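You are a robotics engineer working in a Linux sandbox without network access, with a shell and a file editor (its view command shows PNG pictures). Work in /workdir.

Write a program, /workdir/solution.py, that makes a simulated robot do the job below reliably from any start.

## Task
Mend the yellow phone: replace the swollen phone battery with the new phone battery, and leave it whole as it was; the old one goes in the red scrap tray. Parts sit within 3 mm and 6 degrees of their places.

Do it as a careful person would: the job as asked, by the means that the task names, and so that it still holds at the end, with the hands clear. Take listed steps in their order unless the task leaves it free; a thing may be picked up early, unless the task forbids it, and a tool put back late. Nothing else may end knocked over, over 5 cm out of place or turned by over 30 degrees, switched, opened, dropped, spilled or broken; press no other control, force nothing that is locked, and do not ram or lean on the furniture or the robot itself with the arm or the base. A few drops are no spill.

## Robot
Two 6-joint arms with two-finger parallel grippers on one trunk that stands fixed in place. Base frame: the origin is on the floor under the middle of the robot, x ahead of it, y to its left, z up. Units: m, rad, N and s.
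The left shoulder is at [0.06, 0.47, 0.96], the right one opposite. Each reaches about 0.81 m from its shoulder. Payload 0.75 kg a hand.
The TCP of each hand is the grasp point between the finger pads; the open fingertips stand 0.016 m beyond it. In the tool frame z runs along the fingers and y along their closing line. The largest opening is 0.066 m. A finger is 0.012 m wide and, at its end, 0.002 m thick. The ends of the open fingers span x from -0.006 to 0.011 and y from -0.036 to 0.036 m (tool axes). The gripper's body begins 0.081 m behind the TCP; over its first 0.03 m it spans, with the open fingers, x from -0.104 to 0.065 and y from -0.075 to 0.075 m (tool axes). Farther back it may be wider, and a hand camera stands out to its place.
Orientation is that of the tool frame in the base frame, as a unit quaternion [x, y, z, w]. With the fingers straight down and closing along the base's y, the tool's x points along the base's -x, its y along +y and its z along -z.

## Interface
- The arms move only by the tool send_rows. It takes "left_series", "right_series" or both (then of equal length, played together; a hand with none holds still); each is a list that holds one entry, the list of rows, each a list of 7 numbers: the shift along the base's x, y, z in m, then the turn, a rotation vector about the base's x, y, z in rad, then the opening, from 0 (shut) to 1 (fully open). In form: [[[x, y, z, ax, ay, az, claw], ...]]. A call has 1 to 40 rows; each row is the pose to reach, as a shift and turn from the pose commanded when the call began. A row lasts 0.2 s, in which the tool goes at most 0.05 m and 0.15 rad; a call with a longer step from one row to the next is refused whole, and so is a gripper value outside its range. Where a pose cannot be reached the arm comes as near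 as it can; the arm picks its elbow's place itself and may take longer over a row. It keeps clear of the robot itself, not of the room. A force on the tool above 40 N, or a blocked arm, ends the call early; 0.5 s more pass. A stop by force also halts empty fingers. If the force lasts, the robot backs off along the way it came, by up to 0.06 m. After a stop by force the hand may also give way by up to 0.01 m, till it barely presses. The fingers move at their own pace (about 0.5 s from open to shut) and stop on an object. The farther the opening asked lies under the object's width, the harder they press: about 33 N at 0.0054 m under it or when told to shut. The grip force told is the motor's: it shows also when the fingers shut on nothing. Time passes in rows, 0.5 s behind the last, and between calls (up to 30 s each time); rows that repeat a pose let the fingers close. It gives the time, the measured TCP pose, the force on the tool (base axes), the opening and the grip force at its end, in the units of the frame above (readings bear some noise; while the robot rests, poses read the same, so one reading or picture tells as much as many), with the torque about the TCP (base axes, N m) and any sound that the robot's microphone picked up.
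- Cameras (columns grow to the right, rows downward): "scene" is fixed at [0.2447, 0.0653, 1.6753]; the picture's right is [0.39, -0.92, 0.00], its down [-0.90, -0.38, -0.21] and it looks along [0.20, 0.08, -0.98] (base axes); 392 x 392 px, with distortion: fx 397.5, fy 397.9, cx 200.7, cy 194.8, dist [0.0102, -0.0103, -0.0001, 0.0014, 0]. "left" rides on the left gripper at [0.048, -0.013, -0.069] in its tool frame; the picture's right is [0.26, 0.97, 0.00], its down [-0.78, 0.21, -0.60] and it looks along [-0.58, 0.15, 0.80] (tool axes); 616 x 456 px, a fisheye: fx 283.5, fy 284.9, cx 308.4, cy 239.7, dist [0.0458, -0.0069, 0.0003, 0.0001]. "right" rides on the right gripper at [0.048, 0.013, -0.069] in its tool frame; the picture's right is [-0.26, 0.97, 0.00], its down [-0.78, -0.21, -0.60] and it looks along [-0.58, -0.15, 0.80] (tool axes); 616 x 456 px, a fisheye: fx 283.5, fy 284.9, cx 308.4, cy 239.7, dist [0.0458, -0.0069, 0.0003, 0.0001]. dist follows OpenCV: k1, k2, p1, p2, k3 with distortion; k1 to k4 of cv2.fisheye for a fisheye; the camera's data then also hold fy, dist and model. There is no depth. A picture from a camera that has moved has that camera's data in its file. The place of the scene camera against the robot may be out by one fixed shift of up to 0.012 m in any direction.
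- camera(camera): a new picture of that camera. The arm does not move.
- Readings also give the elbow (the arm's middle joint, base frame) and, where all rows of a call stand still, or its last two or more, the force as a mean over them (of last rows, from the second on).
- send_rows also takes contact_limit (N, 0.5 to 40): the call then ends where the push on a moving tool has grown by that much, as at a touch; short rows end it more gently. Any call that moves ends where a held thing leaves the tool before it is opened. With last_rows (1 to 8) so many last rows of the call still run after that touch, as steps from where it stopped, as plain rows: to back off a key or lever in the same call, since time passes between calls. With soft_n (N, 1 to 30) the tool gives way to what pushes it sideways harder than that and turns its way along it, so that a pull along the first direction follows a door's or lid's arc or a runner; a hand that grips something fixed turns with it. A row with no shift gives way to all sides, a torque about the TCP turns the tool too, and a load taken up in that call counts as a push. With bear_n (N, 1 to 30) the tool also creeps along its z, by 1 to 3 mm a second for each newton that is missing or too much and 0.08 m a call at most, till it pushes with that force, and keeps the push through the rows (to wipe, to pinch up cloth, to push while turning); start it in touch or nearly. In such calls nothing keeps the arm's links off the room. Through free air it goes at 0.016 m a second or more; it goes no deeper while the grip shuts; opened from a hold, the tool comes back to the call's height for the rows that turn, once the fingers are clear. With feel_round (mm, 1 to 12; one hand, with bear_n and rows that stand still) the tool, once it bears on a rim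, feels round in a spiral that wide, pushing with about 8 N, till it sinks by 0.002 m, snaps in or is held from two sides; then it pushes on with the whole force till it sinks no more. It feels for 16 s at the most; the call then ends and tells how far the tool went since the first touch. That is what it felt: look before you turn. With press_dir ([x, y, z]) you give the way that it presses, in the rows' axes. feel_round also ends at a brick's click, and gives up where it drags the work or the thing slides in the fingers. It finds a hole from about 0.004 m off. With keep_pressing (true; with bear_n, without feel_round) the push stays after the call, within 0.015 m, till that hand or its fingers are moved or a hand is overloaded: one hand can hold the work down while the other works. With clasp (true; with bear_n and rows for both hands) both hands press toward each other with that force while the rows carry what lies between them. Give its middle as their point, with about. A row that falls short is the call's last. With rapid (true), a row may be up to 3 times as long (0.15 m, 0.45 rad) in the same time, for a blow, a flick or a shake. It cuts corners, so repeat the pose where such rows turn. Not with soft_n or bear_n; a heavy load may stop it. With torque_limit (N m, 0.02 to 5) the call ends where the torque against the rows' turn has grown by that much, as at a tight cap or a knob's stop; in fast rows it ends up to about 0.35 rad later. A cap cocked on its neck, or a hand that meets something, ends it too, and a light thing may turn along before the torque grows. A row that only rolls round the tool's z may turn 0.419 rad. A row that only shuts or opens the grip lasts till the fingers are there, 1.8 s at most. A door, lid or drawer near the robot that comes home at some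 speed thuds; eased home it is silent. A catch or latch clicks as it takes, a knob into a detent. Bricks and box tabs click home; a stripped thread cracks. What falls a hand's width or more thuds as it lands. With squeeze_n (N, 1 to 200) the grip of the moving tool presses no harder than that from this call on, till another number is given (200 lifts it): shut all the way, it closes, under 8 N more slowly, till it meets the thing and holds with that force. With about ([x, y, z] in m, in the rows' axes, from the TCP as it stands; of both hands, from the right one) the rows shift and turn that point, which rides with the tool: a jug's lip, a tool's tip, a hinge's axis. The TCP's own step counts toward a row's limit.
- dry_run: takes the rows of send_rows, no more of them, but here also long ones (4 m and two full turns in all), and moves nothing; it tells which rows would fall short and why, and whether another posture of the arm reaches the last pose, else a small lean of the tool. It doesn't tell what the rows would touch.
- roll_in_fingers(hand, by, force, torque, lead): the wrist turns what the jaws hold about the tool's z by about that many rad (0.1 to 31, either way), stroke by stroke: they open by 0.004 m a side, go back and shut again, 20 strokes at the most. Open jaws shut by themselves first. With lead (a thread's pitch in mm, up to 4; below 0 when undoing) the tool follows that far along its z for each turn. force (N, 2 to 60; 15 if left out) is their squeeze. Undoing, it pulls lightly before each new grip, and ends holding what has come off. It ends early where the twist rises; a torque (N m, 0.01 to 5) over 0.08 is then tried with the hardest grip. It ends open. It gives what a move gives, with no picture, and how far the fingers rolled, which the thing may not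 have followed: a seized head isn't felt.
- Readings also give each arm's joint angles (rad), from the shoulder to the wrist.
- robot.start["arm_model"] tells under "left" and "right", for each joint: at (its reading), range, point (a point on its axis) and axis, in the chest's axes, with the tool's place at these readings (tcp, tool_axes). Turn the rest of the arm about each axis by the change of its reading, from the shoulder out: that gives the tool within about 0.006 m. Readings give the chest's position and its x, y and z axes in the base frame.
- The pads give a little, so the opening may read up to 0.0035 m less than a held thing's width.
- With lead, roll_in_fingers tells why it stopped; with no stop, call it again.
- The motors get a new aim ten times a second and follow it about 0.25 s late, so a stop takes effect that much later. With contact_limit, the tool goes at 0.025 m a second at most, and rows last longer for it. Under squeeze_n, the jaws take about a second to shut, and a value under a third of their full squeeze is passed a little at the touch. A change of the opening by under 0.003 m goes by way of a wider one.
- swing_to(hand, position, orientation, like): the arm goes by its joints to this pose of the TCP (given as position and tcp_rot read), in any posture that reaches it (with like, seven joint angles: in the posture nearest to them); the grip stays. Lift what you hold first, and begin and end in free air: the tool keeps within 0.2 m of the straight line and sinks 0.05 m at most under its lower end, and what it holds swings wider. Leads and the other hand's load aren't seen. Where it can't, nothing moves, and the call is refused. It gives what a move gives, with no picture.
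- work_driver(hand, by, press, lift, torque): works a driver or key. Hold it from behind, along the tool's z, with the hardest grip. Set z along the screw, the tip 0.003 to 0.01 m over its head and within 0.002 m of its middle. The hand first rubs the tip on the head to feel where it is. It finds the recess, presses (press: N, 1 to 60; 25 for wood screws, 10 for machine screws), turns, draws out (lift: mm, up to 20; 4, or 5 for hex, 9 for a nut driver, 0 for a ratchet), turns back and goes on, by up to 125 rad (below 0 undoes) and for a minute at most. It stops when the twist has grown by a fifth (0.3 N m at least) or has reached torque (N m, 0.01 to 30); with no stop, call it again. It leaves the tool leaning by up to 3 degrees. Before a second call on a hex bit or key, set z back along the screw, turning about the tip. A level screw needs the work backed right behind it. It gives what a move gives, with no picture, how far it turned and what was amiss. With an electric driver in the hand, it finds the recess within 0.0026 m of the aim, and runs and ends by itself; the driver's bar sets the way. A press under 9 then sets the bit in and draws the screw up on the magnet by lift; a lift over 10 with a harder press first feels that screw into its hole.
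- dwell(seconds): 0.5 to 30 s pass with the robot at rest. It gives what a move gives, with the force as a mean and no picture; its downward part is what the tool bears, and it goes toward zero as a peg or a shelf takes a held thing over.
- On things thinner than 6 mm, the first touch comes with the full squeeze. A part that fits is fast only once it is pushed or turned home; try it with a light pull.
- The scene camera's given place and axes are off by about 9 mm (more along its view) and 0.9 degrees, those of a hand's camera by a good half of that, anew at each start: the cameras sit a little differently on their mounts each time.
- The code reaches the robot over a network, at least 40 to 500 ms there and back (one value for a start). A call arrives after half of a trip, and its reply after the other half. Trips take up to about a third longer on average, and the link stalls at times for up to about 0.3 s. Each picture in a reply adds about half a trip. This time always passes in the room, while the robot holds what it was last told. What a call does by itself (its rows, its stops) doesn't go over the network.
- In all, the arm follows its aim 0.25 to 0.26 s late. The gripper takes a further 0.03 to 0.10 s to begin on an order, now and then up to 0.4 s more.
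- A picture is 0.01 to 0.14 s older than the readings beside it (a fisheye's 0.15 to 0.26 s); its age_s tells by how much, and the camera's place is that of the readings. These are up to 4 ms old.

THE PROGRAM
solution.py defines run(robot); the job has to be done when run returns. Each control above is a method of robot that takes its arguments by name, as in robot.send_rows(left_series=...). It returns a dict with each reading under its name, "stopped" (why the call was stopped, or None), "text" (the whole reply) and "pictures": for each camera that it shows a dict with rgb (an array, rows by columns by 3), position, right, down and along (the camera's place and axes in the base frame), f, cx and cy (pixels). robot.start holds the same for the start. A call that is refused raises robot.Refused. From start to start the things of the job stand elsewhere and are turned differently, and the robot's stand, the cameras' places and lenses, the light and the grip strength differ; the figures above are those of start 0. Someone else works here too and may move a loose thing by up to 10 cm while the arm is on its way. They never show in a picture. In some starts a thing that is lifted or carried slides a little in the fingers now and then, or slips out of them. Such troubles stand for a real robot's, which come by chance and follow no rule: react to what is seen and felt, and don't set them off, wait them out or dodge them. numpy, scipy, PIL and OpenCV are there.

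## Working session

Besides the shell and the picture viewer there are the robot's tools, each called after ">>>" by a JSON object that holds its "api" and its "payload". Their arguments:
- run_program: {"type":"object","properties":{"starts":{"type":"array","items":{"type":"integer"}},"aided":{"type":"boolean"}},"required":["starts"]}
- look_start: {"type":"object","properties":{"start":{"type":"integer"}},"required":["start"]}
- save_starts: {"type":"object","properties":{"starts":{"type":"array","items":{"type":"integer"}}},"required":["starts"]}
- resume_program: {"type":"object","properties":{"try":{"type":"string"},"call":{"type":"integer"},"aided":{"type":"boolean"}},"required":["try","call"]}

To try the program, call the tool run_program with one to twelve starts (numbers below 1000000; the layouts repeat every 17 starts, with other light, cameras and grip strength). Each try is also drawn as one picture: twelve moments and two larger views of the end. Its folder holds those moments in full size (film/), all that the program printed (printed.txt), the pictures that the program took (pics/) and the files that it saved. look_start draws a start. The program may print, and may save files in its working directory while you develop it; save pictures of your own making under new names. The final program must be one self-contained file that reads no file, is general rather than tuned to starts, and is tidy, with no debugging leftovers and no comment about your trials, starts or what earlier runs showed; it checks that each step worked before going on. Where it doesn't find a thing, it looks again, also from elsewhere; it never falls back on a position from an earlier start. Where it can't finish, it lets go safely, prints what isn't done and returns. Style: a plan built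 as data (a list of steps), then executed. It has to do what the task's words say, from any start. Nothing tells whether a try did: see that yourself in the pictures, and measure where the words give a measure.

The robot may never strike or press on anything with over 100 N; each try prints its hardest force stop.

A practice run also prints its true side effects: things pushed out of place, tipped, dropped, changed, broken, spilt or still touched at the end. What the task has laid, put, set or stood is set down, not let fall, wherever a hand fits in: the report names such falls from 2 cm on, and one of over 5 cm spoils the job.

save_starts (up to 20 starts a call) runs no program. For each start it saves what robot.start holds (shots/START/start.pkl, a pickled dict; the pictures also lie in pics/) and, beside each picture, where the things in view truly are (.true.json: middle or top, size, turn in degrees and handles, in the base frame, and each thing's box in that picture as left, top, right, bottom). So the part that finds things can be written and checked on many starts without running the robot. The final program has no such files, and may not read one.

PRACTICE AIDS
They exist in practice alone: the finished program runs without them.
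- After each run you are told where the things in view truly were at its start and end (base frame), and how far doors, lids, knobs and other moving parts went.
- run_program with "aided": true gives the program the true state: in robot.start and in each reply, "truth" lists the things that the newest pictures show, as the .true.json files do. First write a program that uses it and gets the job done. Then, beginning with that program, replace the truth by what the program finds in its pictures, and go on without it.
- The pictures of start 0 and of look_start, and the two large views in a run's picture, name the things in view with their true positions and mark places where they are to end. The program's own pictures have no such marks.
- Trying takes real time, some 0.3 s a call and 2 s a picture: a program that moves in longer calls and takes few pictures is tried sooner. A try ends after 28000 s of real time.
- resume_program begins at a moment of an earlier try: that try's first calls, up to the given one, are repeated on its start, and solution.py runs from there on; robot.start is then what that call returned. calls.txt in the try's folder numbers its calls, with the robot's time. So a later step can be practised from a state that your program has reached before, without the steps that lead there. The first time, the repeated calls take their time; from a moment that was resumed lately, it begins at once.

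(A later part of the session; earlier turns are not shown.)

View /workdir/w/a.png

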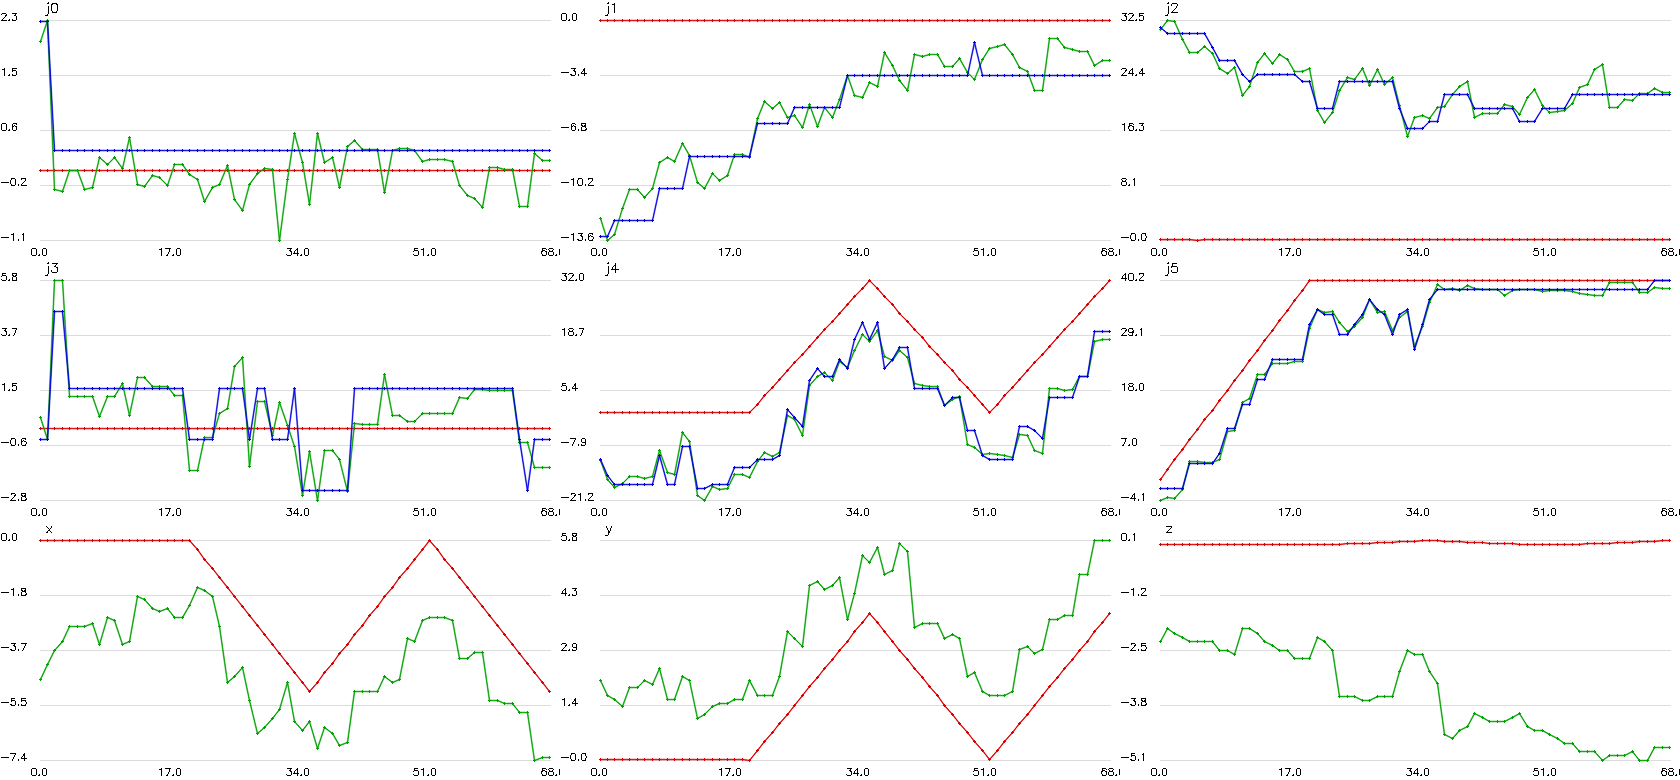

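```bash
cd /workdir; ls; ls dev runs; wc -l dev/*.py; cat dev/vis.py
```

```text
dev
pics
runs
shots
solution.py
start0
w
dev:
__pycache__
a1.py
a2.py
a3.py
a4.py
a5.py
e1.py
e2.py
e3.py
e4.py
kin.py
lib0.py
lib1.py
m1.py
m2.py
m3.py
mont.py
plot.py
vis.py

runs:
002_start1
003_start0
004_start0
005_start0
006_start1
006_start10
006_start2
006_start3
006_start4
006_start5
006_start6
006_start7
006_start8
006_start9
007_start0
008_start0
009_start0
010_start0
010_start1
010_start2
010_start3
011_start1
012_start1
   12 dev/a1.py
   17 dev/a2.py
   11 dev/a3.py
   10 dev/a4.py
   17 dev/a5.py
   15 dev/e1.py
   21 dev/e2.py
   15 dev/e3.py
   18 dev/e4.py
   20 dev/kin.py
   33 dev/lib0.py
   84 dev/lib1.py
   20 dev/m1.py
   56 dev/m2.py
   13 dev/m3.py
   12 dev/mont.py
   23 dev/plot.py
  145 dev/vis.py
  542 total
import numpy as np, cv2, json
from scipy.spatial.transform import Rotation as Rot
from scipy.ndimage import map_coordinates
def pose(p=(0,0,0), R=None):
    T=np.eye(4); T[:3,3]=p
    if R is not None: T[:3,:3]=R.as_matrix() if isinstance(R,Rot) else R
    return T
def twist(v): return pose(v[:3], Rot.from_rotvec(v[3:]))
def untwist(T): return np.r_[T[:3,3], Rot.from_matrix(T[:3,:3]).as_rotvec()]
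inv=np.linalg.inv
def ap(T,P): return np.asarray(P)@T[:3,:3].T+T[:3,3]
class Pic:
    def __init__(s,d,rgb=None):
        s.rgb=np.asarray(d['rgb'] if rgb is None else rgb)
        s.f=np.array([d['f'],d['fy']]); s.c=np.array([d['cx'],d['cy']]); s.k=np.array(d['dist']); s.fish=d['model']=='fisheye'
        A=np.c_[d['right'],d['down'],d['along']]; u,_,v=np.linalg.svd(A)
        s.T=pose(d['position'],u@v)
        s.im=s.rgb.astype(np.float32); s._ch={}
    def proj(s,P):
        P=np.asarray(P,float)
        if s.fish:
            r=np.hypot(P[...,0],P[...,1])+1e-12; t=np.arctan2(r,P[...,2]); t2=t*t; k=s.k
            td=t*(1+t2*(k[0]+t2*(k[1]+t2*(k[2]+t2*k[3]))))
            return P[...,:2]*(td/r)[...,None]*s.f+s.c
        x=P[...,0]/P[...,2]; y=P[...,1]/P[...,2]; r2=x*x+y*y; k=s.k
        g=1+r2*(k[0]+r2*(k[1]+r2*k[4]))
        return np.stack([x*g+2*k[2]*x*y+k[3]*(r2+2*x*x), y*g+k[2]*(r2+2*y*y)+2*k[3]*x*y],-1)*s.f+s.c
    def rays(s,uv):
        m=(np.asarray(uv,float)-s.c)/s.f
        if s.fish:
            td=np.linalg.norm(m,axis=-1)+1e-12; t=td.copy(); k=s.k
            for _ in range(8):
                t2=t*t; t=td/(1+t2*(k[0]+t2*(k[1]+t2*(k[2]+t2*k[3]))))
            return np.concatenate([m*(np.sin(t)/td)[...,None],np.cos(t)[...,None]],-1)
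        d=np.concatenate([m,np.ones_like(m[...,:1])],-1)
        for _ in range(5): d[...,:2]+=(uv-s.proj(d))/s.f
        return d/np.linalg.norm(d,axis=-1,keepdims=True)
    def onplane(s,uv,z,T=None):
        T=s.T if T is None else T
        d=s.rays(uv)@T[:3,:3].T
        return T[:3,3]+d*((z-T[2,3])/d[...,2])[...,None]
    def ch(s,name):
        if name not in s._ch:
            r,g,b=[s.im[...,i] for i in range(3)]; l=(r+g+b)/3
            a={'l':l,'y':(r+g)/2-b,'g':g-(r+b)/2,'r':r-(g+b)/2,'b':b-r,'log':60*np.log(l+12)}[name]
            s._ch[name]=cv2.GaussianBlur(a,(0,0),0.8)
        return s._ch[name]
def load(f):
    return Pic(json.load(open(f[:-4]+'.json')),cv2.imread(f)[...,::-1])
def ortho(pic,Tco,z,xr,yr,res=0.0002):
    """top view in object frame: x up, y left"""
    xs=np.arange(xr[1],xr[0],-res); ys=np.arange(yr[1],yr[0],-res)
    X,Y=np.meshgrid(xs,ys,indexing='ij'); uv=pic.proj(ap(Tco,np.stack([X,Y,X*0+z],-1))).astype(np.float32)
    return cv2.remap(np.ascontiguousarray(pic.rgb[...,::-1]),uv[...,0],uv[...,1],cv2.INTER_CUBIC)
def grid(im,xr,yr,res=0.0002,step=0.01):
    im=im.copy(); o=im.copy()
    for x in np.arange(np.ceil(xr[0]/step)*step,xr[1],step):
        v=int(round((xr[1]-x)/res)); cv2.line(o,(0,v),(im.shape[1],v),(255,255,255),1); cv2.putText(im,'%d'%round(x*1000),(0,v-2),0,0.4,(0,255,255),1); cv2.putText(o,'%d'%round(x*1000),(0,v-2),0,0.4,(0,255,255),1)
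    for y in np.arange(np.ceil(yr[0]/step)*step,yr[1],step):
        u=int(round((yr[1]-y)/res)); cv2.line(o,(u,0),(u,im.shape[0]),(255,255,255),1); cv2.putText(im,'%d'%round(y*1000),(u+2,12),0,0.4,(0,255,255),1); cv2.putText(o,'%d'%round(y*1000),(u+2,12),0,0.4,(0,255,255),1)
    return cv2.addWeighted(im,0.75,o,0.25,0)
# edges: arrays P (n,3), N (n,3) in-surface direction towards which the channel falls, channel names
def seg(a,b,n,ch,step=1.5,cnt=None):
    a=np.array(a,float); b=np.array(b,float); k=cnt or max(2,int(np.linalg.norm(b-a)/step))
    u=(np.arange(k)+0.5)/k
    P=a+(b-a)*u[:,None]; t=(b-a)/(np.linalg.norm(b-a)+1e-9)
    return [(p/1000,t,np.array(n,float),ch) for p in P]
def arc(c,r,a0,a1,sgn,ch,cnt=6):
    A=np.radians(a0+(a1-a0)*(np.arange(cnt)+0.5)/cnt)
    return [((np.array(c)+r*np.array([np.cos(a),np.sin(a),0]))/1000,np.array([-np.sin(a),np.cos(a),0]),sgn*np.array([np.cos(a),np.sin(a),0]),ch) for a in A]
def rect(x0,x1,y0,y1,z,sgn,ch,r=0,cnt=(12,8),sides='NSEW',m=0.7):
    e=[]; q=max(r,m)
    if 'W' in sides: e+=seg((x0+q,y1,z),(x1-q,y1,z),(0,sgn,0),ch,cnt=cnt[0])
    if 'E' in sides: e+=seg((x0+q,y0,z),(x1-q,y0,z),(0,-sgn,0),ch,cnt=cnt[0])
    if 'N' in sides: e+=seg((x1,y0+q,z),(x1,y1-q,z),(sgn,0,0),ch,cnt=cnt[1])
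    if 'S' in sides: e+=seg((x0,y0+q,z),(x0,y1-q,z),(-sgn,0,0),ch,cnt=cnt[1])
    if r>1:
        for (cx,cy,a) in ((x1-r,y1-r,0),(x0+r,y1-r,90),(x0+r,y0+r,180),(x1-r,y0+r,270)): e+=arc((cx,cy,z),r,a,a+90,sgn,ch,4)
    return e
def pack(e): return np.array([a[0] for a in e]),np.array([a[1] for a in e]),np.array([a[2] for a in e]),np.array([a[3] for a in e])
def search(pic,T,M,rng,minstr=3):
    P,Tg,N,C=M
    uv=pic.proj(ap(T,P)); t=pic.proj(ap(T,P+1e-4*Tg))-uv; t/=np.linalg.norm(t,axis=1,keepdims=True)
    n=np.c_[-t[:,1],t[:,0]]; n*=np.sign(((pic.proj(ap(T,P+1e-4*N))-uv)*n).sum(1))[:,None]
    s=np.arange(-rng-1,rng+1.01,0.5); prof=np.zeros((len(P),len(s)))
    for c in set(C):
        k=C==c
        for o in (-1,0,1):
            q=uv[k,None]+n[k,None]*s[None,:,None]+t[k,None]*o
            prof[k]+=map_coordinates(pic.ch(c),[q[...,1],q[...,0]],order=1,mode='nearest')/3
    g=prof[:,:-2]-prof[:,2:]; s=s[1:-1]
    pk=(g[:,1:-1]>=g[:,:-2])&(g[:,1:-1]>g[:,2:]); sc=np.where(pk,g[:,1:-1],0)*np.exp(-0.5*(s[1:-1]/rng)**2)
    i=sc.argmax(1)+1; a=np.arange(len(P)); y0,y1,y2=g[a,i-1],g[a,i],g[a,i+1]
    d=s[i]+0.25*(y0-y2)/np.minimum(y0-2*y1+y2,-1e-6)
    h,w=pic.rgb.shape[:2]
    ok=(sc.max(1)>0)&(y1>minstr)&(uv[:,0]>3)&(uv[:,0]<w-4)&(uv[:,1]>3)&(uv[:,1]<h-4)
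    return uv+n*np.where(ok,d,0)[:,None],n,ok,y1
from scipy.optimize import least_squares
def bundle(pics,Ts,model,par,free,ranges=(8,5,3,2,2),verbose=True):
    """model(par,T)->(edges,vis). Fits poses and the free parameters."""
    par=dict(par); Ts=list(Ts)
    for rng in ranges:
        obs=[]
        for pic,T in zip(pics,Ts):
            e=model(par); M=pack(e); q,n,ok,st=search(pic,T,M,rng)
            if hasattr(model,'vis'): ok&=model.vis(par,pic,T,M)
            obs.append((q,n,ok))
        def res(x):
            p=dict(par); p.update({k:par[k]+v for k,v in zip(free,x[6*len(pics):])}); P=pack(model(p))[0]
            return np.concatenate([((pic.proj(ap(T@twist(x[6*i:6*i+6]*1e-3),P[ok]))-q[ok])*n[ok]).sum(1) for i,(pic,T,(q,n,ok)) in enumerate(zip(pics,Ts,obs))]+[x[6*len(pics):]*0.05])
        r=least_squares(res,np.zeros(6*len(pics)+len(free)),loss='cauchy',f_scale=max(0.3,rng/6),max_nfev=8,diff_step=None)
        Ts=[T@twist(r.x[6*i:6*i+6]*1e-3) for i,T in enumerate(Ts)]
        par.update({k:par[k]+v for k,v in zip(free,r.x[6*len(pics):])})
    if verbose: print('mad',np.median(np.abs(r.fun)).round(3),[int(o[2].sum()) for o in obs],{k:round(float(par[k]),2) for k in free})
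    return Ts,par,obs
def draw(pic,T,M,obs=None,sc=2):
    im=cv2.resize(np.ascontiguousarray(pic.rgb[...,::-1]),None,fx=sc,fy=sc,interpolation=cv2.INTER_CUBIC)
    uv=pic.proj(ap(T,M[0]))
    for i,p in enumerate(uv):
        col=(255,0,255) if obs is None else ((0,0,255) if not obs[2][i] else ((0,255,0) if abs((obs[0][i]-p)@obs[1][i])<0.8 else (255,255,0)))
        cv2.circle(im,tuple(int(round(((v+0.5)*sc-0.5)*16)) for v in p),20,col,-1,cv2.LINE_AA,4)
    return cv2.rotate(im,cv2.ROTATE_180)
def fit(pic,T,M,ranges=(8,4,2),vis=None,minstr=3):
    for rng in ranges:
        q,n,ok,st=search(pic,T,M,rng,minstr)
        if vis is not None: ok&=vis(T)
        f=lambda x:np.r_[((pic.proj(ap(T@twist(x*1e-3),M[0][ok]))-q[ok])*n[ok]).sum(1),x*0.01]
        r=least_squares(f,np.zeros(6),loss='cauchy',f_scale=max(0.3,rng/6),max_nfev=10)
        T=T@twist(r.x*1e-3)
    return T,(q,n,ok),np.median(abs(r.fun[:-6]))
def cover_edges(p=None):
    p=p or dict(r=6.3,x0=-5.6,dx=8,hw=1.2,ly=18,wx0=41,wx1=59,wy0=-2.5,wy1=23.5)
    e=rect(-64,64,-29,29,0,1,'y',r=p['r'],cnt=(30,14))
    for i in range(6):
        x=p['x0']-i*p['dx']; e+=rect(x-p['hw'],x+p['hw'],-p['ly'],p['ly'],0,-1,'y',cnt=(2,6),m=0.5)
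    e+=rect(p['wx0'],p['wx1'],p['wy0'],p['wy1'],0,-1,'y',cnt=(5,6))
    return e
def coarse_cover(pic,z=0.795):
    m=(pic.ch('y')>110).astype(np.uint8); n,l,st,ce=cv2.connectedComponentsWithStats(m); k=1+st[1:,4].argmax()
    v,u=np.nonzero(l==k); P=pic.onplane(np.c_[u,v],z)
    (cx,cy),(a,b),an=cv2.minAreaRect((P[:,:2]*1000).astype(np.float32))
    if a<b: a,b,an=b,a,an-90
    an=(an+90)%180-90
    T=inv(pic.T)@pose((cx/1000,cy/1000,z),Rot.from_euler('z',an,degrees=True))
    return fit(pic,T,pack(rect(-64,64,-29,29,0,1,'y',r=6.3,cnt=(30,14))),(20,12,6,3))[0]
```

```bash
cd /workdir; cat dev/lib1.py; cat dev/kin.py; cat dev/m3.py; cat dev/mont.py dev/plot.py
```

```text
import sys, pickle, os
sys.path.insert(0,'/workdir/dev')
from vis import *
from kin import Kin
DOWN = np.diag([-1.0, 1.0, -1.0])
def ori(yaw=0, pitch=0, roll=0):
    return Rot.from_euler('ZYX', [yaw, pitch, roll], degrees=True).as_matrix() @ DOWN
def nominal(side):
    s=1 if side=='left' else -1
    r=np.array([0.2558*s,0.9667,0]); a=np.array([-0.5773,0.1528*s,0.8021]); a-=r*(r@a); a/=np.linalg.norm(a); r/=np.linalg.norm(r)
    return pose((0.0436,-0.0127*s,-0.0679),np.c_[r,np.cross(a,r),a])
def finger_edges(gap):
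    e=[]
    for s in (-1,1):
        h=gap*500+0.06
        pt=lambda x,w,z:(x,s*(h+w),z)
        e+=seg(pt(-4.74,0,16),pt(-26.75,6.1,-45),(1,s*1,0),'log',cnt=16)
        e+=seg(pt(-3.5,0,16),pt(3.5,0,16),(0,s*1,-1),'log',cnt=6)
        e+=seg(pt(4.74,2.15,16),pt(14.16,22.2,-30),(-1,-s*1,0),'log',cnt=16)
    return pack(e)
def calibrate(L,side):
    T0=inv(nominal(side))
    G=np.stack(np.meshgrid(*[np.arange(-15,15.1,1.5)]*3),-1).reshape(-1,3)/1000; sc=0
    for g,pic in L:
        P,Tg,N,C=finger_edges(g); ch=cv2.GaussianBlur(pic.ch('log'),(0,0),2)
        for sg in (1,-1):
            uv=pic.proj(ap(T0,P[None]-G[:,None]+sg*N*0.0008))
            sc=sc-sg*map_coordinates(ch,[uv[...,1],uv[...,0]],order=1,mode='nearest').sum(1)
    T=T0@pose(-G[sc.argmax()])
    for rng in (8,5,3,2):
        Ms=[finger_edges(g) for g,pic in L]; obs=[search(pic,T,M,rng,6) for (g,pic),M in zip(L,Ms)]
        def res(x):
            U=T@twist(x*1e-3); d=untwist(T0@inv(U))
            return np.concatenate([((pic.proj(ap(U,M[0][ok]))-q[ok])*n[ok]).sum(1) for (g,pic),M,(q,n,ok,st) in zip(L,Ms,obs)]+[np.r_[d[:3]/0.004,d[3:]/0.005]*0.2])
        r=least_squares(res,np.zeros(6),loss='cauchy',f_scale=max(0.4,rng/5)); T=T@twist(r.x*1e-3)
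    return T,np.median(abs(r.fun))
LOG=open('log.txt','w')
def log(*a): print(*a,file=LOG,flush=True)
def delta(A,B): return np.r_[A[:3,3]-B[:3,3],Rot.from_matrix(A[:3,:3]@B[:3,:3].T).as_rotvec()]
def fmt(d): return '%s mm %s deg'%((d[:3]*1e3).round(1),np.degrees(d[3:]).round(1))
class Arm:
    def __init__(s,robot,side,start=None):
        s.r=robot; s.side=side; s.K=Kin(start or robot.start,side); s.take(robot.start)
        s.claw=min(1.0,s.gap/0.066); s.band=np.array([4,11,11,3,3.5,4])*1e-3; s.slack=np.zeros(6); s.D=np.eye(4); s.Tch=inv(nominal(side)); s.n=0
    def take(s,r):
        s.last=r; k=s.side
        s.read=pose(r[k+'_position'],Rot.from_quat(r[k+'_tcp_rot'])); s.gap=r[k+'_finger_gap']; s.F=np.array(r[k+'_ft_force']); s.tq=np.array(r[k+'_wrist_torque'])
        s.q=s.K.ik(s.read,np.array(r[k+'_joint angles'])[s.K.k]); s.J=s.K.fk(s.q)[1]
    @property
    def T(s): return s.read@s.D
    def send(s,ds,**kw):
        rows=[[float(x) for x in d]+[float(s.claw)] for d in ds]
        s.take(s.r.send_rows(**{s.side+'_series':[rows]},**kw)); s.n+=1
        extra=[l for l in s.last['text'].split('\n') if not l.startswith(('left','right','chest','t:'))]
        if extra or s.last['stopped']: log('   !',s.last['stopped'],extra)
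    def step(s,T,speed=0.03,tol=0.0008,gain=0.9,**kw):
        qt=s.K.ik(T@inv(s.D),s.q); e=qt-s.q; q0=s.q
        move=abs(e)>tol
        want=np.where(move,np.sign(e)*s.band*gain,s.slack*0.5); want=np.where(move&(s.slack*np.sign(e)>s.band*gain),s.slack,want)
        dq=np.where(move,e,0)+want-s.slack
        F0=s.K.fk(s.q+s.slack)[0]; d=delta(s.K.fk(s.q+s.slack+dq)[0],F0); d0=delta(s.K.fk(s.q+want)[0],F0)
        n=max(1,int(np.ceil(max(np.linalg.norm(d[:3]-d0[:3])/speed,np.linalg.norm(d[3:]-d0[3:])/0.1))))
        s.send([d0]+[d0+(d-d0)*(i+1)/n for i in range(n)]+[d],**kw)
        m=s.q-q0
        s.slack=np.clip(s.slack+dq-m,-s.band,s.band); s.slack=np.where(abs(m)>0.004,np.sign(m)*s.band,s.slack)
    def goto(s,T,tol=0.0005,n=6,speed=0.03):
        for i in range(n):
            s.step(T,speed); d=delta(s.T,T)
            log('  goto',i,fmt(d),s.F,(s.slack*1e3).round(0))
            if np.linalg.norm(d[:3])<tol and np.linalg.norm(d[3:])<tol*14: break
    def relax(s):
        d=-s.J@s.slack; s.send([d,d]); s.slack=s.slack*0
    def grip(s,w,rows=4,**kw):
        s.claw=w/0.066; s.send([np.zeros(6)]*rows,**kw); log('grip',w,s.gap,s.last[s.side+'_finger_force'],s.F)
    def look(s,tag=''):
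        r=s.r.camera(camera=s.side); d=r['pictures'][s.side]; s.k=getattr(s,'k',0)+1
        pickle.dump(dict(pic=d,read=s.read,D=s.D,Tch=s.Tch,gap=s.gap,truth=r.get('truth')),open('look_%02d_%s.pkl'%(s.k,tag),'wb'))
        s.truth=r.get('truth'); pic=Pic(d); pic.T=s.T@inv(s.Tch); return pic
    def level(s,Tco):
        n=(s.T@inv(s.Tch)@Tco)[:3,2]; R=Rot.from_rotvec(np.cross(n,[0,0,1.])).as_matrix(); A=s.read[:3,:3]
        s.D=pose(R=A.T@R@A@s.D[:3,:3]); return s.T@inv(s.Tch)@Tco
    def state(s): return {k:getattr(s,k) for k in ('claw','band','slack','D','Tch')}
def hand_at(O,x,y,tipz,yaw=0,pitch=0):
    R=ori(yaw,pitch); return O@pose(np.array([x,y,tipz])/1000,R)@pose((0,0,-0.016))
import numpy as np
from scipy.spatial.transform import Rotation as Rot
class Kin:
    def __init__(s,start,side):
        m=start['arm_model'][side]; k=[0,1,3,4,5,6]; s.k=k
        s.q0=np.array(m['at'])[k]; s.pt=np.array(m['point'])[k]+start['chest position']; s.ax=np.array(m['axis'])[k]; s.ax/=np.linalg.norm(s.ax,axis=1)[:,None]
        s.T0=np.eye(4); s.T0[:3,3]=np.array(m['tcp'])+start['chest position']; s.T0[:3,:3]=Rot.from_matrix(np.array(m['tool_axes']).T).as_matrix()
    def fk(s,q):
        T=np.eye(4); A=[]; P=[]
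        for a,p,d in zip(s.ax,s.pt,q-s.q0):
            A.append(T[:3,:3]@a); P.append(T[:3,:3]@p+T[:3,3])
            M=np.eye(4); M[:3,:3]=Rot.from_rotvec(a*d).as_matrix(); M[:3,3]=p-M[:3,:3]@p; T=T@M
        T=T@s.T0; A=np.array(A)
        return T,np.vstack([np.cross(A,T[:3,3]-np.array(P)).T,A.T])
    def ik(s,T,q):
        q=np.array(q,float)
        for _ in range(20):
            F,J=s.fk(q); e=np.r_[T[:3,3]-F[:3,3],Rot.from_matrix(T[:3,:3]@F[:3,:3].T).as_rotvec()]
            q+=np.linalg.solve(J.T@J+1e-6*np.eye(6),J.T@e)
        return q
import sys; sys.path.insert(0,'dev')
from vis import *
import glob,pickle
S,O=pickle.load(open('runs/008_start0/state.pkl','rb')); Ph=O@pose((0,0,-0.015))
def loadlook(f):
    d=pickle.load(open(f,'rb')); pic=Pic(d['pic']); pic.T=d['read']@d['D']@inv(d['Tch']); pic.d=d; return pic
pics=[loadlook(f) for f in sorted(glob.glob('runs/009_start0/look_*_in.pkl'))]
Ts=[inv(p.T)@Ph for p in pics]
if __name__=='__main__':
    xr=(-0.105,0.105); yr=(-0.05,0.05)
    cv2.imwrite('w/a.png',np.hstack([grid(ortho(pics[i],Ts[i],z,xr,yr),xr,yr) for i,z in ((0,-0.012),(4,-0.012),(6,-0.012))]))
    xr=(-0.07,0.07); yr=(-0.035,0.035)
    cv2.imwrite('w/b.png',np.hstack([grid(ortho(pics[i],Ts[i],z,xr,yr,0.000125),xr,yr,0.000125) for i,z in ((1,0.002),(2,0.002),(3,0.009))]))
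import sys,cv2,numpy as np,glob
# usage: mont.py out cols scale files...
out,cols,sc=sys.argv[1],int(sys.argv[2]),float(sys.argv[3]); fs=sys.argv[4:]
ims=[]
for f in fs:
    a=cv2.imread(f)
    if 'scene' not in f: a=cv2.rotate(a,cv2.ROTATE_180)
    else: a=cv2.copyMakeBorder(a,0,456-a.shape[0],0,616-a.shape[1],cv2.BORDER_CONSTANT)
    a=cv2.resize(a,None,fx=sc,fy=sc,interpolation=cv2.INTER_CUBIC if sc>1 else cv2.INTER_AREA)
    cv2.putText(a,f.split('/')[-1][:-4],(5,20),0,0.6,(255,255,255),2); ims.append(a)
while len(ims)%cols: ims.append(ims[0]*0)
cv2.imwrite(out,np.vstack([np.hstack(ims[i:i+cols]) for i in range(0,len(ims),cols)]))
import numpy as np,cv2
def plot(series,title='',w=560,h=260):
    im=np.full((h,w,3),255,np.uint8); cols=[(0,0,220),(0,160,0),(220,0,0),(0,150,200),(200,0,200),(90,90,90)]
    xs=np.concatenate([s[0] for s in series]); ys=np.concatenate([s[1] for s in series])
    x0,x1,y0,y1=xs.min(),xs.max()+1e-9,ys.min(),ys.max()+1e-9
    f=lambda x,y:(int(40+(x-x0)/(x1-x0)*(w-50)),int(h-20-(y-y0)/(y1-y0)*(h-40)))
    for y in np.linspace(y0,y1,5): cv2.line(im,f(x0,y),f(x1,y),(220,220,220)); cv2.putText(im,'%.1f'%y,(0,f(x0,y)[1]),0,0.35,(0,0,0))
    for x in np.linspace(x0,x1,5): cv2.putText(im,'%.1f'%x,(f(x,y0)[0]-10,h-5),0,0.35,(0,0,0))
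    for (X,Y),c in zip(series,cols):
        P=np.array([f(x,y) for x,y in zip(X,Y)]); cv2.polylines(im,[P],False,c,1,cv2.LINE_AA)
        for p in P: cv2.circle(im,tuple(map(int,p)),1,c,-1)
    cv2.putText(im,title,(45,12),0,0.45,(0,0,0)); return im
def scatter(series,title='',w=420,h=300):
    im=np.full((h,w,3),255,np.uint8); cols=[(0,0,220),(0,160,0),(220,0,0),(0,150,200),(200,0,200),(90,90,90)]
    xs=np.concatenate([s[0] for s in series]); ys=np.concatenate([s[1] for s in series])
    x0,x1,y0,y1=xs.min(),xs.max()+1e-9,ys.min(),ys.max()+1e-9
    f=lambda x,y:(int(40+(x-x0)/(x1-x0)*(w-50)),int(h-20-(y-y0)/(y1-y0)*(h-40)))
    st=10 if x1-x0>50 else 5
    for y in np.arange(np.ceil(y0/st)*st,y1,st): cv2.line(im,f(x0,y),f(x1,y),(220,220,220)); cv2.putText(im,'%.0f'%y,(0,f(x0,y)[1]),0,0.35,(0,0,0))
    for x in np.arange(np.ceil(x0/st)*st,x1,st): cv2.line(im,f(x,y0),f(x,y1),(220,220,220)); cv2.putText(im,'%.0f'%x,(f(x,y0)[0]-10,h-5),0,0.35,(0,0,0))
    for (X,Y),c in zip(series,cols):
        for x,y in zip(X,Y): cv2.circle(im,f(x,y),2,c,-1)
    cv2.putText(im,title,(45,12),0,0.45,(0,0,0)); return im
```

```bash
cd /workdir; cat dev/e1.py dev/e2.py dev/e3.py dev/e4.py; cat dev/m2.py; ls runs/009_start0 runs/009_start0/pics; cat runs/009_start0/calls.txt | tail -5
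```

```text
def run(robot):
    L = Arm(robot, 'left'); R = Arm(robot, 'right')
    R.move([0.3, -0.2, 1.0], ori())
    log = []
    p0 = np.array([0.495, 0.188, 0.86])
    L.move(p0, ori())
    def go(p, R=None, hold=1, pic=False):
        L.move(p, R, hold=hold)
        log.append((L.p.copy(), L.R.as_quat(), {k: v for k, v in L.last.items() if k.startswith('left') or k == 't'}, L.pic()['pictures']['left'] if pic else None))
    for ax in (2, 0, 1):
        for k, v in enumerate(list(range(0, 12, 1)) + list(range(12, -12, -1)) + list(range(-12, 1, 1))):
            p = p0.copy(); p[ax] += v * 0.001
            go(p, pic=(k % 4 == 0))
    for k in range(6): go(p0, hold=8)
    pickle.dump(log, open('stairs.pkl', 'wb'))
def run(robot):
    L = Arm(robot, 'left'); R = Arm(robot, 'right')
    R.step(pose([0.3, -0.2, 1.0], ori()))
    L.step(pose([0.40, 0.20, 1.0], ori(-60, -35)))
    shots=[]
    for w in (0.035,0.066):
        L.grip(w); shots.append((L.gap,L.look('cal')))
    L.Tch,mad=calibrate(shots,'left'); log('cal',mad,fmt(delta(inv(L.Tch),nominal('left'))))
    L.goto(pose([0.495,0.188,0.87],ori()),n=1)
    M=pack(cover_edges())
    for h in (40,8):
        pic=L.look('cover'); T,obs,mad=fit(pic,coarse_cover(pic),M,(3,2)); O=L.level(T); log('cover',mad,fmt(untwist(O)))
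        L.goto(hand_at(O,0,0,h))
    pic=L.look('cover'); T,obs,mad=fit(pic,inv(pic.T)@O,M,(8,3,2)); O=L.level(T); log('cover',mad,fmt(untwist(O)))
    for h in (3,-3,-9): L.goto(hand_at(O,0,0,h))
    L.relax(); L.look('pre')
    L.grip(0.0,6); L.look('gripped'); log(fmt(delta(L.T,hand_at(O,0,0,-9))))
    for k in range(12):
        L.send([np.array([0,0,0.004,0,0,0])]*2); log(k,fmt(delta(L.T,hand_at(O,0,0,-9))),L.F,L.gap)
    L.look('lifted')
    pickle.dump((L.state(),O),open('state.pkl','wb'))
def run(robot):
    st=pickle.load(open('/workdir/shots/0/start.pkl','rb'))
    log(list(robot.start))
    robot.start=robot.dwell(seconds=0.5)
    L = Arm(robot, 'left', st); S,O=pickle.load(open('/workdir/runs/008_start0/state.pkl','rb')); L.__dict__.update(S); L.band=L.band*0.6; L.slack*=0
    L.goto(hand_at(O,0,0,40),n=1)
    L.goto(hand_at(O,0,130,40),n=1); L.look('a')
    L.goto(hand_at(O,0,130,-18),n=2)
    for k in range(7):
        L.send([np.array([0,0,-0.003,0,0,0])]*2); log(k,fmt(delta(L.T,hand_at(O,0,130,0))),L.F,L.gap)
    L.look('down'); L.grip(0.066); L.goto(hand_at(O,0,130,40),n=1)
    for a in [(0,0,60),(0,0,25),(20,0,5),(-10,0,5),(-40,0,5),(0,30,10,-90),(0,10,25,-90),(20,25,10,-45)]:
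        L.goto(hand_at(O,*a),n=2); L.look('in')
    log(L.truth)
    L.goto(hand_at(O,0,0,40),n=1)
def run(robot):
    L = Arm(robot, 'left'); R = Arm(robot, 'right')
    R.step(pose([0.3, -0.2, 1.0], ori()))
    C=L.read.copy(); out=[]
    def go(T,n=1,hold=1,wig=0,wz=0):
        nonlocal C
        d=delta(T,C); rows=[d*(i+1)/n for i in range(n)]
        if wig or wz: rows+=[delta(T@twist([0,0,wz,0,0,wig]),C)]
        L.send(rows+[d]*hold); C=T
        out.append(dict(qc=L.K.ik(T,L.q),C=C,q=L.q.copy(),j=np.array(L.last['left_joint angles'])[L.K.k],read=L.read,F=L.F,tq=L.tq,J=L.J,n=n))
    T0=pose([0.495,0.14,0.85],ori()); go(T0,14,1)
    qq=L.K.ik(C,L.q)
    for v in range(1,21): go(L.K.fk(qq+np.array([0,0,0,0,0,0.002*v]))[0])
    qq=L.K.ik(C,L.q)
    for v in range(1,17): go(L.K.fk(qq+np.array([0,0,0,0,0.002*v,0]))[0],wig=0.03)
    for v in range(15,-1,-1): go(L.K.fk(qq+np.array([0,0,0,0,0.002*v,0]))[0],hold=4)
    for v in range(1,17): go(L.K.fk(qq+np.array([0,0,0,0,0.002*v,0]))[0],hold=0)
    pickle.dump(out,open('id.pkl','wb'))
import sys; sys.path.insert(0,'dev')
from vis import *
import glob,pickle
def nominal(side):
    s=1 if side=='left' else -1
    r=np.array([0.2558*s,0.9667,0]); a=np.array([-0.5773,0.1528*s,0.8021]); a-=r*(r@a); a/=np.linalg.norm(a); r/=np.linalg.norm(r)
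    return pose((0.048,-0.0127*s,-0.0697),np.c_[r,np.cross(a,r),a])
def fmodel(p,gap):
    e=[]
    for s in (-1,1):
        h=gap*500+p['w0']
        pt=lambda x,w,z:(x,s*(h+w),z)
        e+=seg(pt(-p['xc0'],0,16),pt(p['xa1'],p['wa1'],-45),(1,s*1,0),'log',cnt=16)
        e+=seg(pt(-3.5,0,16),pt(3.5,0,16),(0,s*1,-1),'log',cnt=6)
        e+=seg(pt(p['xc0'],p['wc0'],16),pt(p['xc1'],p['wc1'],-8),(-1,-s*1,0),'log',cnt=8)
        e+=seg(pt(p['xc1'],p['wc1'],-8),pt(p['xc2'],p['wc2'],-30),(-1,-s*1,0),'log',cnt=8)
    return e
if __name__=='__main__':
    par=dict(w0=0,xa1=-26,wa1=5.9,xc0=4.8,wc0=1.1,xc1=9.7,wc1=11.5,xc2=14,wc2=21.2)
    groups=[]
    for f in sorted(glob.glob('runs/00[56]_start*/fingers.pkl')):
        log=pickle.load(open(f,'rb'))
        for side in ('left','right'):
            groups.append((f,side,[(g,Pic(d)) for s,g,d in log if s==side and g>0.03]))
    # coarse search of the camera's shift
    Ts=[]
    for f,side,L in groups:
        T0=inv(nominal(side)); best=None
        G=np.stack(np.meshgrid(*[np.arange(-12,12.1,1.5)]*3),-1).reshape(-1,3)/1000; sc=0
        for g,pic in L:
            P,Tg,N,C=pack(fmodel(par,g)); ch=cv2.GaussianBlur(pic.ch('log'),(0,0),2)
            for sg in (1,-1):
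                uv=pic.proj(ap(T0,P[None]-G[:,None]+sg*N*0.0008))
                sc=sc-sg*map_coordinates(ch,[uv[...,1],uv[...,0]],order=1,mode='nearest').sum(1)
        Ts.append(T0@pose(-G[sc.argmax()]))
    free=list(par)
    for rng in (10,6,4,3,2):
        obs=[[search(pic,T,pack(fmodel(par,g)),rng,6) for g,pic in L] for (f,side,L),T in zip(groups,Ts)]
        n=len(groups)
        def res(x):
            p={k:par[k]+v for k,v in zip(free,x[6*n:])}; out=[]; cache={}
            for i,((f,side,L),T) in enumerate(zip(groups,Ts)):
                T=T@twist(x[6*i:6*i+6]*1e-3)
                for (g,pic),(q,nn,ok,st) in zip(L,obs[i]):
                    if g not in cache: cache[g]=pack(fmodel(p,g))[0]
                    out.append(((pic.proj(ap(T,cache[g][ok]))-q[ok])*nn[ok]).sum(1))
                d=untwist(inv(nominal(side))@inv(T)); out.append(np.r_[d[:3]/0.004,d[3:]/0.005]*0.15)
            return np.concatenate(out)
        r=least_squares(res,np.zeros(6*n+len(free)),loss='cauchy',f_scale=max(0.4,rng/5),max_nfev=12)
        Ts=[T@twist(r.x[6*i:6*i+6]*1e-3) for i,T in enumerate(Ts)]; par={k:par[k]+v for k,v in zip(free,r.x[6*n:])}
        print(rng,np.median(abs(r.fun)).round(3),{k:round(float(v),2) for k,v in par.items()})
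    for (f,side,L),T in zip(groups,Ts):
        C=inv(T); N=nominal(side)
        print(f[5:16],side,((C[:3,3]-N[:3,3])*1000).round(1),np.degrees(Rot.from_matrix(C[:3,:3]@N[:3,:3].T).as_rotvec()).round(2))
    pickle.dump((par,{(f,s):T for (f,s,L),T in zip(groups,Ts)}),open('w/m2.pkl','wb'))
    cv2.imwrite('w/a.png',np.vstack([np.hstack([draw(groups[i][2][j][1],Ts[i],pack(fmodel(par,groups[i][2][j][0])),obs[i][j])[:700,200:1000] for j in (0,1)]) for i in (0,5)]))
runs/009_start0:
calls.txt
film
film.png
log.txt
look_01_a.pkl
look_02_down.pkl
look_03_in.pkl
look_04_in.pkl
look_05_in.pkl
look_06_in.pkl
look_07_in.pkl
look_08_in.pkl
look_09_in.pkl
look_10_in.pkl
pics
printed.txt
solution.py

runs/009_start0/pics:
070_left.json
070_left.png
075_left.json
075_left.png
087_left.json
087_left.png
094_left.json
094_left.png
097_left.json
097_left.png
101_left.json
101_left.png
104_left.json
104_left.png
108_left.json
108_left.png
112_left.json
112_left.png
115_left.json
115_left.png
119_left.json
119_left.png
94 120.4 s camera
95 123.3 s send_rows
96 124.6 s send_rows
97 124.8 s camera
98 127.7 s send_rows
```

View /workdir/start0/pics/000_left.png

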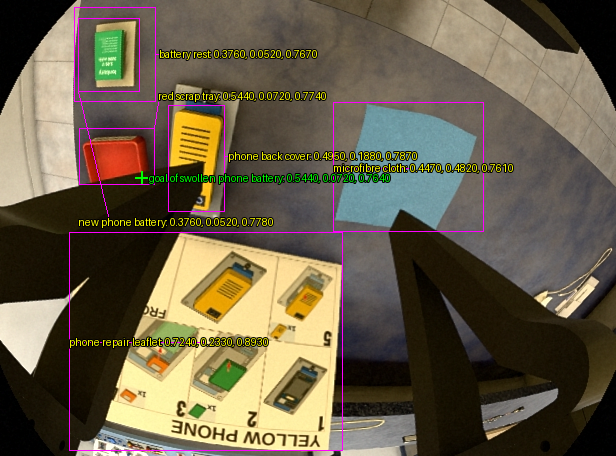

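```bash
cd /workdir; python dev/m3.py; python dev/mont.py w/m.png 3 1.0 $(ls runs/009_start0/pics/*left.png | tail -9)
```

```text
(no output)
```

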